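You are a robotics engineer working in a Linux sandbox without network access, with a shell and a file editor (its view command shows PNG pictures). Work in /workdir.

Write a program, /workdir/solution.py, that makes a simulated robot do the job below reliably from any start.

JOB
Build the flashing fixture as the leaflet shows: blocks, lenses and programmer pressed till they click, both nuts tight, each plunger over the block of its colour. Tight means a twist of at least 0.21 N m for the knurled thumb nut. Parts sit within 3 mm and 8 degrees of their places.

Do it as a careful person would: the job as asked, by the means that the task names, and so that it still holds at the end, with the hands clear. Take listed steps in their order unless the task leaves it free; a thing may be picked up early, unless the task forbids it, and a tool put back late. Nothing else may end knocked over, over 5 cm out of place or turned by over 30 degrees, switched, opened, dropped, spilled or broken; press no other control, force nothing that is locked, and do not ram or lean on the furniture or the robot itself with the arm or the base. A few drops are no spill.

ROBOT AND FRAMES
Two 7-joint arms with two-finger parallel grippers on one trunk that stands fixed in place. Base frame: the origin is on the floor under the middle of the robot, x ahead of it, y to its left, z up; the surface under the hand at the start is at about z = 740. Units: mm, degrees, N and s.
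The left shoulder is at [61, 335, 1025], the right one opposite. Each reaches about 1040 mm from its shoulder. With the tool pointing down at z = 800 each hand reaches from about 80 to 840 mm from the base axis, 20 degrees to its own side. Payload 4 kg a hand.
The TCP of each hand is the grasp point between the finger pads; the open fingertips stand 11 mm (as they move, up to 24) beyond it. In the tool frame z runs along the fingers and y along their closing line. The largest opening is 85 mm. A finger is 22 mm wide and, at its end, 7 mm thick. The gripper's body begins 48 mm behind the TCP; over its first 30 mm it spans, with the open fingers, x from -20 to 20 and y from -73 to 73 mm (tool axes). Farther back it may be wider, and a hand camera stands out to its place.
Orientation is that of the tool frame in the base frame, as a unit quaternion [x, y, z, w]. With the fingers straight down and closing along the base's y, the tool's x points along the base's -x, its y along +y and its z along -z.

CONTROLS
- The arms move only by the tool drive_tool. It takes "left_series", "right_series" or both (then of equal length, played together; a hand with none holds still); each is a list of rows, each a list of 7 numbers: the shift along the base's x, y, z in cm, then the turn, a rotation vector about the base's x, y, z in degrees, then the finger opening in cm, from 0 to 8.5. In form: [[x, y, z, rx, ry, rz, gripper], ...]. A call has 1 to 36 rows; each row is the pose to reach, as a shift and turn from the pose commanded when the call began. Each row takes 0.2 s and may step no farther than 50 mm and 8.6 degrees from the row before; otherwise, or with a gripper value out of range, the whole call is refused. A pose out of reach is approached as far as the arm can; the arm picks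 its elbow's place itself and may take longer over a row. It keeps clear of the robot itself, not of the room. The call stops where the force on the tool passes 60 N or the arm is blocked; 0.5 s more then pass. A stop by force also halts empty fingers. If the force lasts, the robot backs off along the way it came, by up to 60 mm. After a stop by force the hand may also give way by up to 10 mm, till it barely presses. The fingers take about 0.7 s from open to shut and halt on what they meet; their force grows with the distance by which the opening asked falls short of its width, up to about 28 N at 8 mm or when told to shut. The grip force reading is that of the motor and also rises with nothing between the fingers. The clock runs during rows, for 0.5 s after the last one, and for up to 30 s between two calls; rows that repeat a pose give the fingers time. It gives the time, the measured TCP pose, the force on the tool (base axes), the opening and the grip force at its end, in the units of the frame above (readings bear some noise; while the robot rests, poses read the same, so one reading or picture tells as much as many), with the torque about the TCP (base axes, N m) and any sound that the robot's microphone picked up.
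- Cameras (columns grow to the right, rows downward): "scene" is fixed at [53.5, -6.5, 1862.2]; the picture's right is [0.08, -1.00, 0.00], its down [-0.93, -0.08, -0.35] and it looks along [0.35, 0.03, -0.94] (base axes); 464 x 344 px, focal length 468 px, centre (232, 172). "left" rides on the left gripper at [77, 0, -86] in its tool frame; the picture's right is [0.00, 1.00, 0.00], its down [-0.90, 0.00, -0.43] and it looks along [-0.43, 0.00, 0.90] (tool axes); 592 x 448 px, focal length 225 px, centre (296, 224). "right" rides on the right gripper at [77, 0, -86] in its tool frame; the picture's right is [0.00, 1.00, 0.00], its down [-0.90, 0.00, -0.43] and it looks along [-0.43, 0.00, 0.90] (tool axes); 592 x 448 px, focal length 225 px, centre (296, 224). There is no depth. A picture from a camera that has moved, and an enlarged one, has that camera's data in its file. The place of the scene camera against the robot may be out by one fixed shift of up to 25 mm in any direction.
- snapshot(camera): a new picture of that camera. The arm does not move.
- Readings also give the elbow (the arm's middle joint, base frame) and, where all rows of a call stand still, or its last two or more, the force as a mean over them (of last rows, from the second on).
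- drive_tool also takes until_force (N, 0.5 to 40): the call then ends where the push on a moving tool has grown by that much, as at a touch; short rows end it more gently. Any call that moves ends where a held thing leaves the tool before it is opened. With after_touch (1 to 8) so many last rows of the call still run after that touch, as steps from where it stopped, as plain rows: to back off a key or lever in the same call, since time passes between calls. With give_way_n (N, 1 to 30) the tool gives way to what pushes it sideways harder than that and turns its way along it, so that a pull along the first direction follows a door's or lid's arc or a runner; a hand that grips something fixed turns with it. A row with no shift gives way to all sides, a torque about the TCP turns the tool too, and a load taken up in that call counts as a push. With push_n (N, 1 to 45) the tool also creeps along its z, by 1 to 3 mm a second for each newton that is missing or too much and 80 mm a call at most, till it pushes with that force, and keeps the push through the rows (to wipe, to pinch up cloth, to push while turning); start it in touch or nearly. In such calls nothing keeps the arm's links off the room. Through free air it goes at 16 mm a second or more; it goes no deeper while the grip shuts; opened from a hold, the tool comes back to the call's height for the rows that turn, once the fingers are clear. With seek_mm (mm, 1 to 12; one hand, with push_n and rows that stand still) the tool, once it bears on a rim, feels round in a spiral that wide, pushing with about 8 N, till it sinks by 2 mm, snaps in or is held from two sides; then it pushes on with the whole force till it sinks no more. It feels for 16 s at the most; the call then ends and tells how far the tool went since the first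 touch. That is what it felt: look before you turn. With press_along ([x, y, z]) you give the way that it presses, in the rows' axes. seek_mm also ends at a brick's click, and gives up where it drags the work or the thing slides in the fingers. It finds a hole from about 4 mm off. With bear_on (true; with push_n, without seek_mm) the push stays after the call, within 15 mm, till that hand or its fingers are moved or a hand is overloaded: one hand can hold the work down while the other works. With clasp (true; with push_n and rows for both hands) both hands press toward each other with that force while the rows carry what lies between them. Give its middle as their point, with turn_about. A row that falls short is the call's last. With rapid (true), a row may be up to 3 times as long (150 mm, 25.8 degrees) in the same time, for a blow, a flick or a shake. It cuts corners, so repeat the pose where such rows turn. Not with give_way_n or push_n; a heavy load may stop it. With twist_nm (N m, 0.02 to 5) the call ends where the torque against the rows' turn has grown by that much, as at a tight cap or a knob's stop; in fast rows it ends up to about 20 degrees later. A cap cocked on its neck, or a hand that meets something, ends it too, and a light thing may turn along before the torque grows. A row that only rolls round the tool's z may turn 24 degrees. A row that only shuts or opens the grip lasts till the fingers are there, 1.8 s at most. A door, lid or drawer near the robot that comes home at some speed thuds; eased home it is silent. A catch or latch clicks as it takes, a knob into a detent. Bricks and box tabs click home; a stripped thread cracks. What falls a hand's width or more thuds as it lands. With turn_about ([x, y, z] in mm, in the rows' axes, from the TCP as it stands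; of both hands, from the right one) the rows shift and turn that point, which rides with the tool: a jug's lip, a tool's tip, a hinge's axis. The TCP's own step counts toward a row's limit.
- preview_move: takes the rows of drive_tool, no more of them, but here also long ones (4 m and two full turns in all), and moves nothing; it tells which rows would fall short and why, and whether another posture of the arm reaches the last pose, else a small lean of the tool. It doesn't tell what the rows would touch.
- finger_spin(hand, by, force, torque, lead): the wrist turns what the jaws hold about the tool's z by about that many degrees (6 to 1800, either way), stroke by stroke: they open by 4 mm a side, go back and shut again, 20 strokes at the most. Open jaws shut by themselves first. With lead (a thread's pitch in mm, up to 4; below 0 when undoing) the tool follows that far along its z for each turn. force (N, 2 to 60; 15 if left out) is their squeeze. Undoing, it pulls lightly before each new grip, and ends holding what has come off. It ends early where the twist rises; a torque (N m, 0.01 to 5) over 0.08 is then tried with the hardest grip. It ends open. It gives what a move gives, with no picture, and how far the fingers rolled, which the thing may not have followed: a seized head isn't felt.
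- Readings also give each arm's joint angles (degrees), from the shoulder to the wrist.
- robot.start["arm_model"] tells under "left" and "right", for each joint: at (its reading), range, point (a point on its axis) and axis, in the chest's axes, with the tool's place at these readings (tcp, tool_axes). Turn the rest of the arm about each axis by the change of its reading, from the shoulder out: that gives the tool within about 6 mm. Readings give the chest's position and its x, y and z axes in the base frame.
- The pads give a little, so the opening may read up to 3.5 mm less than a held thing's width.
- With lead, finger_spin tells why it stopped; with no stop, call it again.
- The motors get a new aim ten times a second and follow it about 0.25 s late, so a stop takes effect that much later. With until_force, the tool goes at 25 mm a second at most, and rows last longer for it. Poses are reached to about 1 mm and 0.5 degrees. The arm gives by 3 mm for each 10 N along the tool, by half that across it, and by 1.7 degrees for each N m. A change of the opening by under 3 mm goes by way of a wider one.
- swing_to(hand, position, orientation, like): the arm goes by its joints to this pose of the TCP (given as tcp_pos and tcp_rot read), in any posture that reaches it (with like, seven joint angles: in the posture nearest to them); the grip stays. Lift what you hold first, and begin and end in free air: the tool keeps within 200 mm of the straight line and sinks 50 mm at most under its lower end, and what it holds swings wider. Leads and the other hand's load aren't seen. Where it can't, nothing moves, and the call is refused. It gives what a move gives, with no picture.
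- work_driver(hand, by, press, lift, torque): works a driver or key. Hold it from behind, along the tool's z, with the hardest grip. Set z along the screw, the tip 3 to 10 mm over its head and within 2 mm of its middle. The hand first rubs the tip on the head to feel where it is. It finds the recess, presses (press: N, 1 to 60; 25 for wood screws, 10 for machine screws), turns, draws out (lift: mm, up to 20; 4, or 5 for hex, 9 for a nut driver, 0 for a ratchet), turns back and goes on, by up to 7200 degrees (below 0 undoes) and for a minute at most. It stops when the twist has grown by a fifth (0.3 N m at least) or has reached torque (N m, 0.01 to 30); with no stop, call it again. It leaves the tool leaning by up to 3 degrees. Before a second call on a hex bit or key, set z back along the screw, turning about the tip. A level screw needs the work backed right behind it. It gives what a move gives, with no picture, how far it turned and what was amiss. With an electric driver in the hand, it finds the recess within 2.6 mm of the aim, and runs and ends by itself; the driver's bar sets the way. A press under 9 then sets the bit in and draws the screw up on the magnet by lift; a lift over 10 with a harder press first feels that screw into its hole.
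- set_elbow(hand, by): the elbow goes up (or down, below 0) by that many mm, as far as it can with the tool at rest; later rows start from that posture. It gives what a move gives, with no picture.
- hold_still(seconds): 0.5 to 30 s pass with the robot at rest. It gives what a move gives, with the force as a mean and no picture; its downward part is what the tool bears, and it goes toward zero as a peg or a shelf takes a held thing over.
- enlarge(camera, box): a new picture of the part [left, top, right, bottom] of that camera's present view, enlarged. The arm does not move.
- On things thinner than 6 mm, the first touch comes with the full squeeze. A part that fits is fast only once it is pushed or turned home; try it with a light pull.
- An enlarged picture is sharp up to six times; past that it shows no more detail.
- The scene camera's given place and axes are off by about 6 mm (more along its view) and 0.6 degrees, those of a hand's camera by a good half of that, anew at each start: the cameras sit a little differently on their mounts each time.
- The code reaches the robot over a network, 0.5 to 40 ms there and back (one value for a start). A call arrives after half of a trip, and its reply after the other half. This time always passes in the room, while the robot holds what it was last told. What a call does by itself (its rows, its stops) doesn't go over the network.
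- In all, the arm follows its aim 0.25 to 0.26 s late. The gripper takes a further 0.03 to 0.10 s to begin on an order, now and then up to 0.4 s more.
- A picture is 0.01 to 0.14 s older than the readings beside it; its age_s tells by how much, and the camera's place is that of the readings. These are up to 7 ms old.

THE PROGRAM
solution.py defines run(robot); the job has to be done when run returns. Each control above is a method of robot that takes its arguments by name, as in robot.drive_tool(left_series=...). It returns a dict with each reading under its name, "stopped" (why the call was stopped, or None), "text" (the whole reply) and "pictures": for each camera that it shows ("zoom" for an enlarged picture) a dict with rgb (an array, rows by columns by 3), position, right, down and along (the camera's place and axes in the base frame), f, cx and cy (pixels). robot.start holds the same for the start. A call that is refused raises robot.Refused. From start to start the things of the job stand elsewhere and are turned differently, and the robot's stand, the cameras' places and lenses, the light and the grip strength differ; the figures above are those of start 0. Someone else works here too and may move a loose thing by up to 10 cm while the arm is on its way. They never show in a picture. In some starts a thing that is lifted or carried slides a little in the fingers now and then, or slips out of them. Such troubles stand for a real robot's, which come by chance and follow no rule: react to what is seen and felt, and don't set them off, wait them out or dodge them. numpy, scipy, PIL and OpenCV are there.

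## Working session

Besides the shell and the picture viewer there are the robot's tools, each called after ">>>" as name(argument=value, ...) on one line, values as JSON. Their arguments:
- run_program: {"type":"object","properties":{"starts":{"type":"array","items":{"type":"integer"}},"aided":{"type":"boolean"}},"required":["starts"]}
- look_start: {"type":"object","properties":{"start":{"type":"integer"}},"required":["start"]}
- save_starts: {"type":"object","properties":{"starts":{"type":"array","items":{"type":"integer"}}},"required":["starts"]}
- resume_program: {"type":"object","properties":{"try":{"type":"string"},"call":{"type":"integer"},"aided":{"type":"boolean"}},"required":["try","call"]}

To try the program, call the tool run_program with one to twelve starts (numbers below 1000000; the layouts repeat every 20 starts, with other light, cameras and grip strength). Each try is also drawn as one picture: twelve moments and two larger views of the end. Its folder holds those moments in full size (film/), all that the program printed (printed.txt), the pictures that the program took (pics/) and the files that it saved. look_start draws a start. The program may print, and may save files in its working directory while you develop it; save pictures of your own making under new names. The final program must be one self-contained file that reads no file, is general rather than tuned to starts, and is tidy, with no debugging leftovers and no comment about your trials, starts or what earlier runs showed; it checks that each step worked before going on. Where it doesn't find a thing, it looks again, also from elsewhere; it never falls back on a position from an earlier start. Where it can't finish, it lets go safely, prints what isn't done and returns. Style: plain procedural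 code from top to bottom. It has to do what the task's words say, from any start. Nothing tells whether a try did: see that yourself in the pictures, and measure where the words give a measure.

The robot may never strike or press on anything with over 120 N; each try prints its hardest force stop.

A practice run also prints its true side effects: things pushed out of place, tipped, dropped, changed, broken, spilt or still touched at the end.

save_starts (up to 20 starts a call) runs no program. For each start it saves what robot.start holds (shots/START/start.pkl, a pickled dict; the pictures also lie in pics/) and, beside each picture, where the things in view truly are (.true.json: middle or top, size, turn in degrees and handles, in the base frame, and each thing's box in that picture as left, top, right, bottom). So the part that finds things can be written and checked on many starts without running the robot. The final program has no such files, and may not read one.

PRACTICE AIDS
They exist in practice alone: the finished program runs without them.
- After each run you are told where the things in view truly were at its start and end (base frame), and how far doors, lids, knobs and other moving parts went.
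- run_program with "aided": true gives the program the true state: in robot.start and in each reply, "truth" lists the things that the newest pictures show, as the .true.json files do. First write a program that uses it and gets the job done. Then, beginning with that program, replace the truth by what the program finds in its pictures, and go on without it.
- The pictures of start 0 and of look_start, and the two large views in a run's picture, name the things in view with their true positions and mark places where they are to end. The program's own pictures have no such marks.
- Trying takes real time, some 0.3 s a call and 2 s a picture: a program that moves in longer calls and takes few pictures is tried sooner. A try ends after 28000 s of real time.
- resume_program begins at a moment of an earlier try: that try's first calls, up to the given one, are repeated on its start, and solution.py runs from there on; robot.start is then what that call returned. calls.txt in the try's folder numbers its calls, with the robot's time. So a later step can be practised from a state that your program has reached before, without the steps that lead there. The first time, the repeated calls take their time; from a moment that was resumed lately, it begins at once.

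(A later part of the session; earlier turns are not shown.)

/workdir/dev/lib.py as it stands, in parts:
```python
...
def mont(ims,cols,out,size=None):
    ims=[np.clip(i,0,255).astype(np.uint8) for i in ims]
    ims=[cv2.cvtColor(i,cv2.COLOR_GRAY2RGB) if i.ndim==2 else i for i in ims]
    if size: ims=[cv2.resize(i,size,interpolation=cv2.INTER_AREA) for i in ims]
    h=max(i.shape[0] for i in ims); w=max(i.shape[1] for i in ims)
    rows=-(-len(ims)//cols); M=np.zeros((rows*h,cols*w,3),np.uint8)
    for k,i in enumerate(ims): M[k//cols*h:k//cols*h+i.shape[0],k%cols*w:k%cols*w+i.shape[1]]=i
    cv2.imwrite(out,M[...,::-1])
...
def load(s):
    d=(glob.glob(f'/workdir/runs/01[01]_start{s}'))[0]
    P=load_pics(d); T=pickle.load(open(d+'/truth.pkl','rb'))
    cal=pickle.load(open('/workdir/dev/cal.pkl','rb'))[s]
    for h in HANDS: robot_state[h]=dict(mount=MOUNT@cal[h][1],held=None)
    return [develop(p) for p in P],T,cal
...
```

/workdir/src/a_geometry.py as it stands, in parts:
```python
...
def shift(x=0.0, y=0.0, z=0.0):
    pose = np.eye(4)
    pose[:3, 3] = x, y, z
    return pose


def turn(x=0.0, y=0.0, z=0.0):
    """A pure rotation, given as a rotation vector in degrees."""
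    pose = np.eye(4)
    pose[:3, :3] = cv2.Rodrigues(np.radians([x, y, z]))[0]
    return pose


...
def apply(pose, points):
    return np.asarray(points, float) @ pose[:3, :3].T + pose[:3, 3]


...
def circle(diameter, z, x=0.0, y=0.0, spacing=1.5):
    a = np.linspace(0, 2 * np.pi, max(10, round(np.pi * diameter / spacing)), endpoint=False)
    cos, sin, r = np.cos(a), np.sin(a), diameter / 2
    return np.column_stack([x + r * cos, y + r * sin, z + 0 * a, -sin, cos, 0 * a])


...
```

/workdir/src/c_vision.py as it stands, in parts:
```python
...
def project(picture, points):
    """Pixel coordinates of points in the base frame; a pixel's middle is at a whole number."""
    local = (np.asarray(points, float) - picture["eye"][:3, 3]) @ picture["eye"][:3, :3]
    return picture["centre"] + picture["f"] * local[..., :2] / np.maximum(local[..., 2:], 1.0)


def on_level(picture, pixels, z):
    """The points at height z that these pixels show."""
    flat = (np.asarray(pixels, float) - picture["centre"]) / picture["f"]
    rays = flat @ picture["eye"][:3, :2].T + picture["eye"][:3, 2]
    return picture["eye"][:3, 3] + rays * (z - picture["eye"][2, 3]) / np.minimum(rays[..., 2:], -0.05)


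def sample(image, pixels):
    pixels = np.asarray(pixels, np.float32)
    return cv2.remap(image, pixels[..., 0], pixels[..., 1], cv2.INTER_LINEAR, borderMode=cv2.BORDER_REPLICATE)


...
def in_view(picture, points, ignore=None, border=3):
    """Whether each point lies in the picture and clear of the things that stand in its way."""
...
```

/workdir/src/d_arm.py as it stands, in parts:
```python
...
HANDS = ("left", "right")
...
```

View /workdir/a.png

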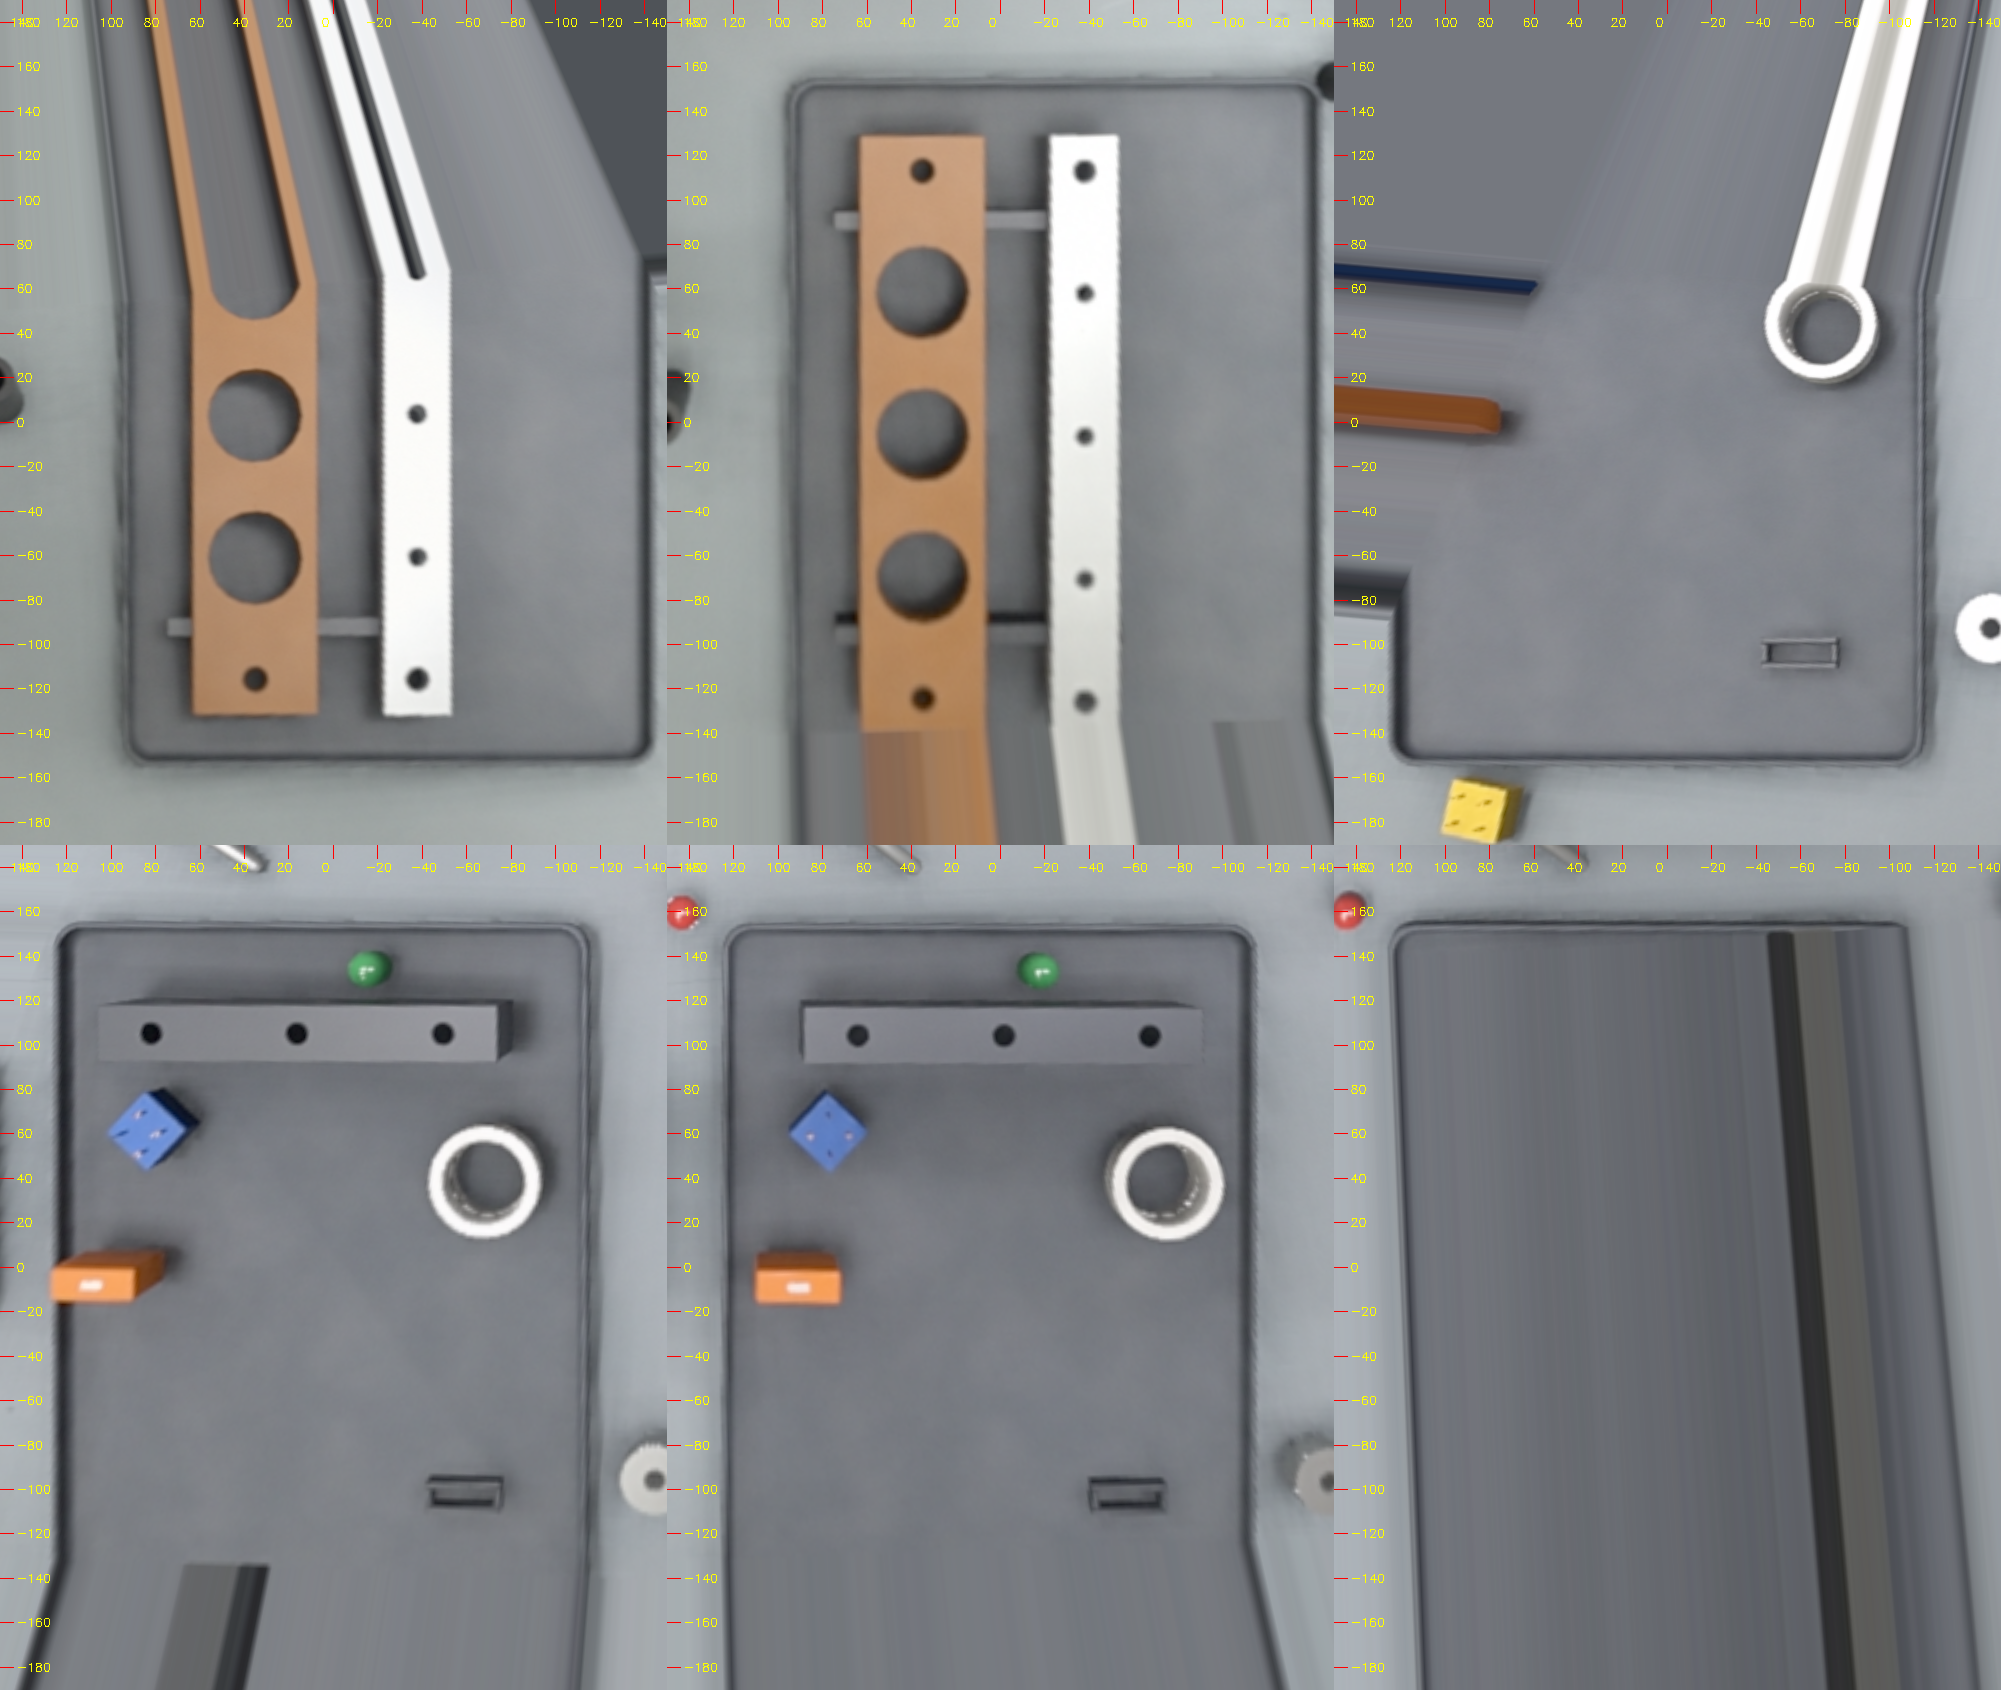

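```bash
cd /workdir; python3 - <<'EOF'
exec(open('/workdir/dev/lib.py').read())
from collections import defaultdict
st=defaultdict(list)
def hsv(c):
    c=np.asarray(c,np.float32).reshape(-1,1,3); return cv2.cvtColor(c,cv2.COLOR_RGB2HSV).reshape(-1,3)
for s in range(20):
    P,T,cal=load(s); S=[p for p in P if p['f']<450]
    B=cal['left'][0] if s!=13 else cal['right'][0]
    line_=[]
    for h in HANDS:
        px=np.vstack([p['image'][::6,::6].reshape(-1,3) for p in S if p['hand']==h])
        H=hsv(px); grey=px[(H[:,1]<.35)&(H[:,2]>np.percentile(H[:,2],35))]
        w=np.median(grey,0); line_.append(w.round().astype(int))
        for p in S:
            if p['hand']!=h: continue
            def add(k,pts):
                pts=np.atleast_2d(pts)
                if in_view(p,pts).all(): st[k].append(hsv(np.median(sample(p['image'],project(p,pts)[None])[0],0)/w)[0])
            add('base',apply(B,[(30,30,24),(-30,30,24),(40,-30,24)]))
            add('table',apply(shift(*T[1]['centre'][:2],740)@turn(z=T[1]['yaw']),[(0,90,0),(60,90,0),(-60,90,0)]))
            add('tray',apply(shift(*T[1]['centre'][:2],740)@turn(z=T[1]['yaw']),[(0,-135,4),(60,-135,4),(-60,-135,4)]))
            for t in T[1:]:
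                c=np.array(t['centre']); n=t['name']; ring=lambda r,z:c+circle(2*r,z)[:,:3]
                if 'plate' in n: add(n,apply(shift(*c)@turn(z=t['yaw']),[(31,0,4),(-31,0,4),(90,0,4)]))
                if 'bar' in n: add(n,apply(shift(*c)@turn(z=t['yaw']),[(31,0,5),(-31,0,5),(90,0,5)]))
                if 'bush' in n: add(n,ring(8.6,8))
                if 'sleeve' in n: add(n,ring(8,20))
                if 'ring' in n: add(n,ring(21.5,8))
                if 'nut' in n: add(n,ring(10,7.5))
                if 'block' in n: add(n,ring(3,2.5))
    print(s,*line_,end=' | ')
print()
for k,v in st.items():
    v=np.array(v); h=v[:,0].copy(); 
    if 'red' in k: h=(h+180)%360-180
    q=[0,3,50,97,100]
    print(k[:16].ljust(16),len(v),'H',np.percentile(h,q).round(),'S',np.percentile(v[:,1],q).round(2),'V',np.percentile(v[:,2],q).round(2))
EOF
```

```text
0 [103 111 115] [117 129 136] | 1 [134 136 129] [123 126 123] | 2 [140 137 132] [156 162 159] | 3 [144 152 152] [141 149 155] | 4 [124 133 127] [139 142 136] | 5 [136 146 147] [138 143 146] | 6 [168 165 159] [167 171 170] | 7 [150 155 159] [164 169 175] | 8 [132 134 122] [114 114 107] | 9 [110 112 110] [105 112 115] | 10 [162 165 157] [172 182 175] | 11 [132 129 117] [119 133 132] | 12 [129 131 121] [138 135 123] | 13 [146 146 133] [129 129 122] | 14 [105 110 110] [110 123 128] | 15 [131 136 132] [124 129 128] | 16 [143 154 156] [114 127 132] | 17 [146 145 130] [163 164 153] | 18 [115 122 116] [83 88 87] | 19 [129 135 133] [147 158 162] | 
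table            34 H [ 39.  47.  69. 135. 142.] S [0.01 0.01 0.02 0.04 0.05] V [0.75 0.77 0.94 1.04 1.05]
tray             63 H [ 18. 232. 264. 349. 357.] S [0.01 0.01 0.03 0.05 0.06] V [0.48 0.51 0.67 0.83 0.99]
brown nest plate 37 H [22. 22. 24. 26. 26.] S [0.55 0.55 0.62 0.69 0.7 ] V [0.94 0.95 1.15 1.35 1.46]
silver bridge ba 45 H [  2.   5.  22. 354. 359.] S [0.02 0.02 0.06 0.09 0.09] V [1.22 1.24 1.62 1.97 2.03]
short brass bush 130 H [  2.  30.  42.  66. 331.] S [0.02 0.05 0.6  0.71 0.72] V [0.45 0.78 1.61 2.11 2.36]
long black sleev 109 H [  1.   5.  28. 358. 360.] S [0.01 0.03 0.06 0.13 0.2 ] V [0.29 0.32 0.48 0.68 0.72]
base             52 H [209. 210. 212. 215. 216.] S [0.26 0.28 0.35 0.44 0.46] V [0.84 0.87 1.09 1.24 1.26]
white nest ring  183 H [  1.  10.  26. 354. 360.] S [0.   0.02 0.07 0.13 0.18] V [0.57 0.85 1.73 2.1  2.26]
red probe block  73 H [1. 1. 3. 5. 7.] S [0.53 0.59 0.7  0.81 0.81] V [1.23 1.26 1.49 1.72 1.84]
knurled thumb nu 120 H [  0.   8.  30. 351. 354.] S [0.   0.02 0.07 0.13 0.16] V [0.84 0.92 1.62 2.19 2.38]
```

```bash
cd /workdir; python3 - <<'EOF'
exec(open('/workdir/dev/lib.py').read())
P,T,cal=load(2)
S=[p for p in P if p['f']<450]
ims=[]
for p in (S[4],S[5],S[10],S[11]):
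    im=cv2.resize(p['rgb'],None,fx=1.5,fy=1.5)
    for u in range(0,592,50): cv2.putText(im,str(u),(int(u*1.5),12),0,.4,(255,0,0)); im[:5,int(u*1.5)]=(255,0,0)
    for v in range(50,448,50): cv2.putText(im,str(v),(6,int(v*1.5)+4),0,.4,(255,0,0)); im[int(v*1.5),:5]=(255,0,0)
    ims.append(im)
mont(ims,2,'a.png')
EOF
```

```text
(no output)
```

View /workdir/a.png

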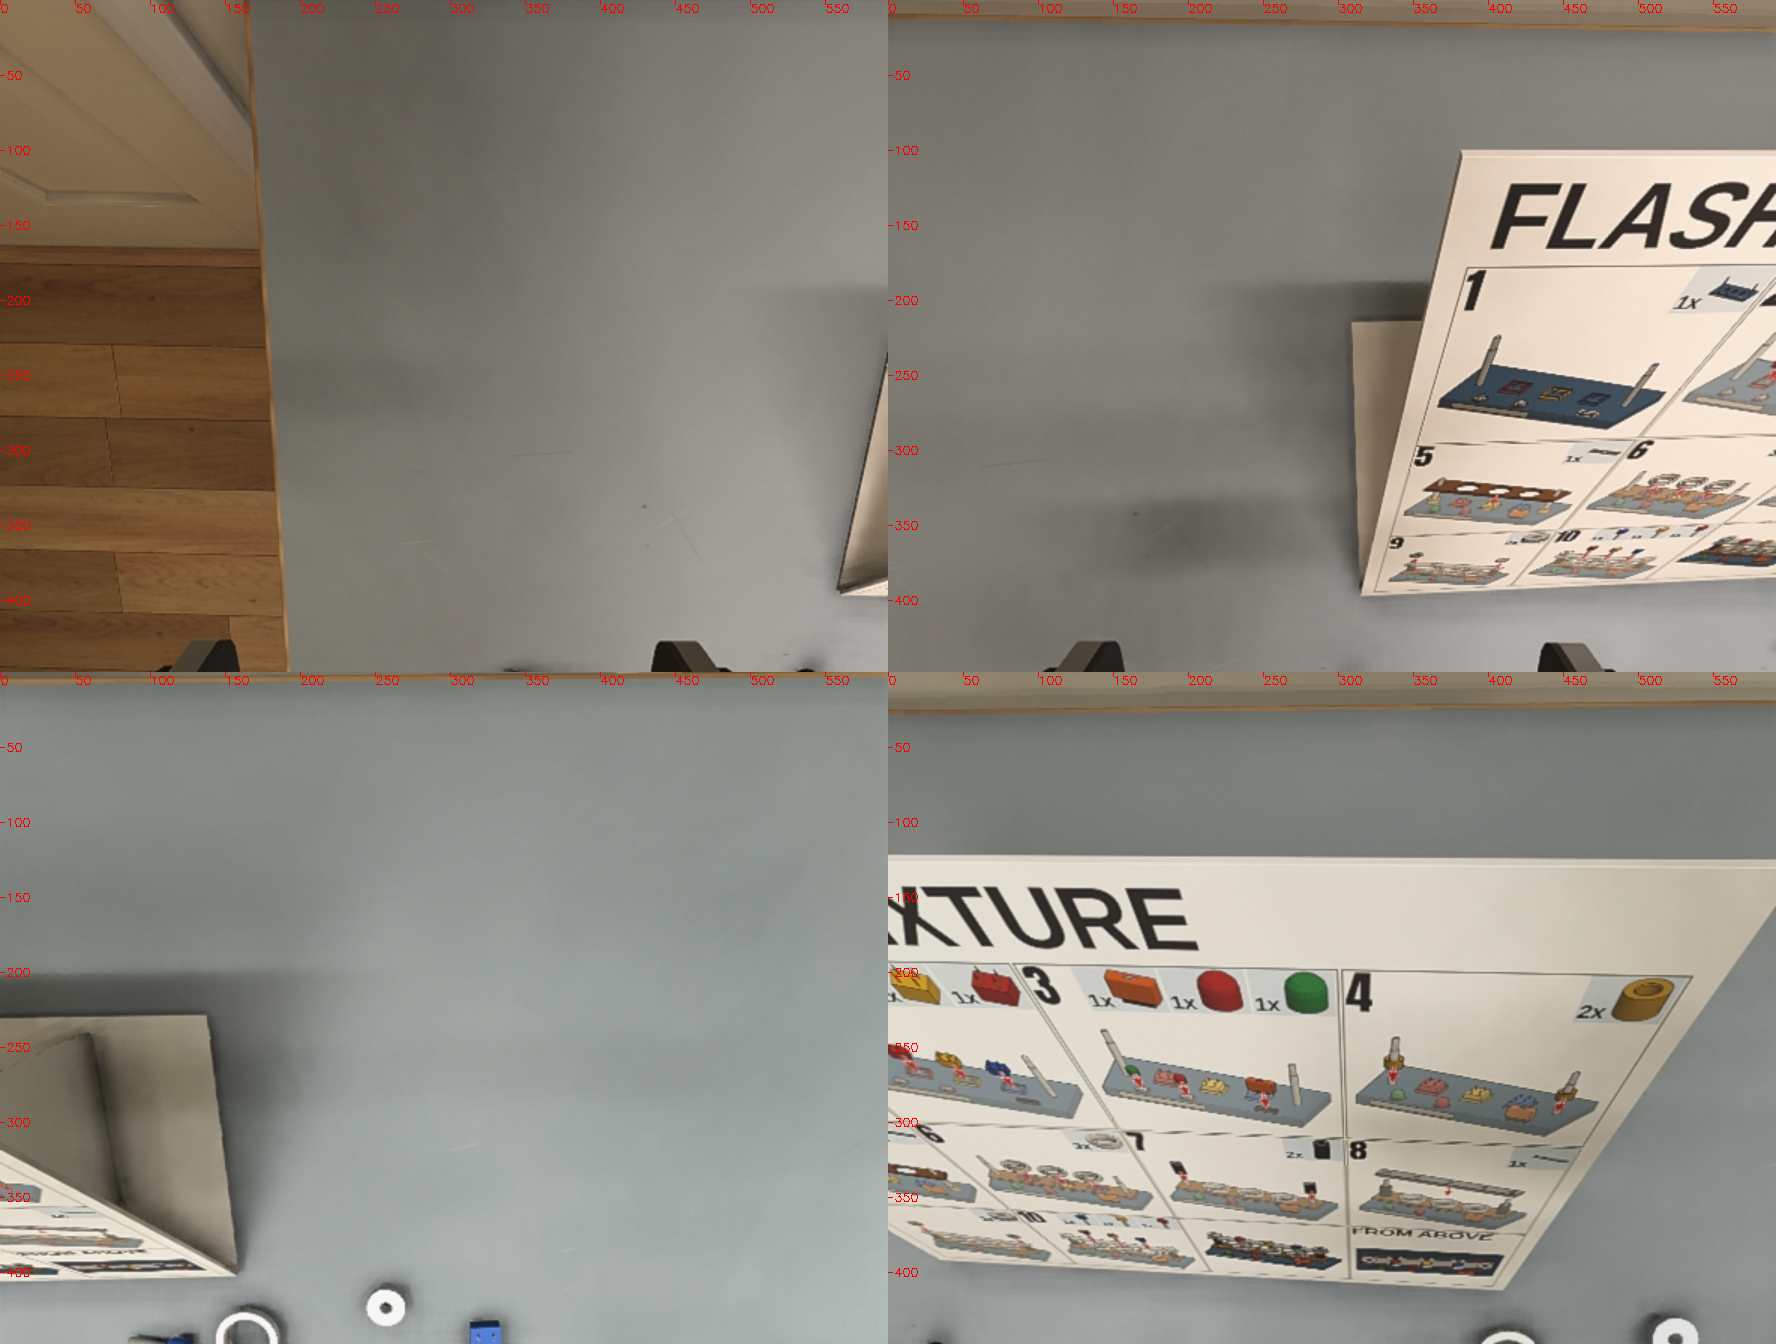

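```bash
cd /workdir; python3 - <<'EOF'
exec(open('/workdir/dev/lib.py').read())
P,T,cal=load(2)
S=[p for p in P if p['f']<450]
for p,px in ((S[5],[(316,397),(309,214)]),(S[11],[(409,412)]),(S[10],[(158,402),(138,229)])): print(on_level(p,px,742))
for z in (900,920,940,960,980,1000): print(z,on_level(S[5],[(381,100)],z),on_level(S[11],[(0,122),(590,125)],z).ravel())
EOF
```

```text
[[642.16 137.35 742.  ]
 [836.03 137.99 742.  ]]
[[ 641.02 -281.5   742.  ]]
[[ 641.27 -280.11  742.  ]
 [ 834.03 -282.06  742.  ]]
900 [[855.29 107.34 900.  ]] [ 849.31   34.61  900.    849.01 -338.18  900.  ]
920 [[843.63 113.4  920.  ]] [ 838.78   17.35  920.    838.51 -326.14  920.  ]
940 [[831.98 119.46 940.  ]] [ 828.26    0.09  940.    828.01 -314.1   940.  ]
960 [[820.32 125.51 960.  ]] [ 817.74  -17.16  960.    817.51 -302.06  960.  ]
980 [[808.66 131.57 980.  ]] [ 807.22  -34.42  980.    807.02 -290.02  980.  ]
1000 [[ 797.01  137.63 1000.  ]] [ 796.7   -51.68 1000.    796.52 -277.97 1000.  ]
```

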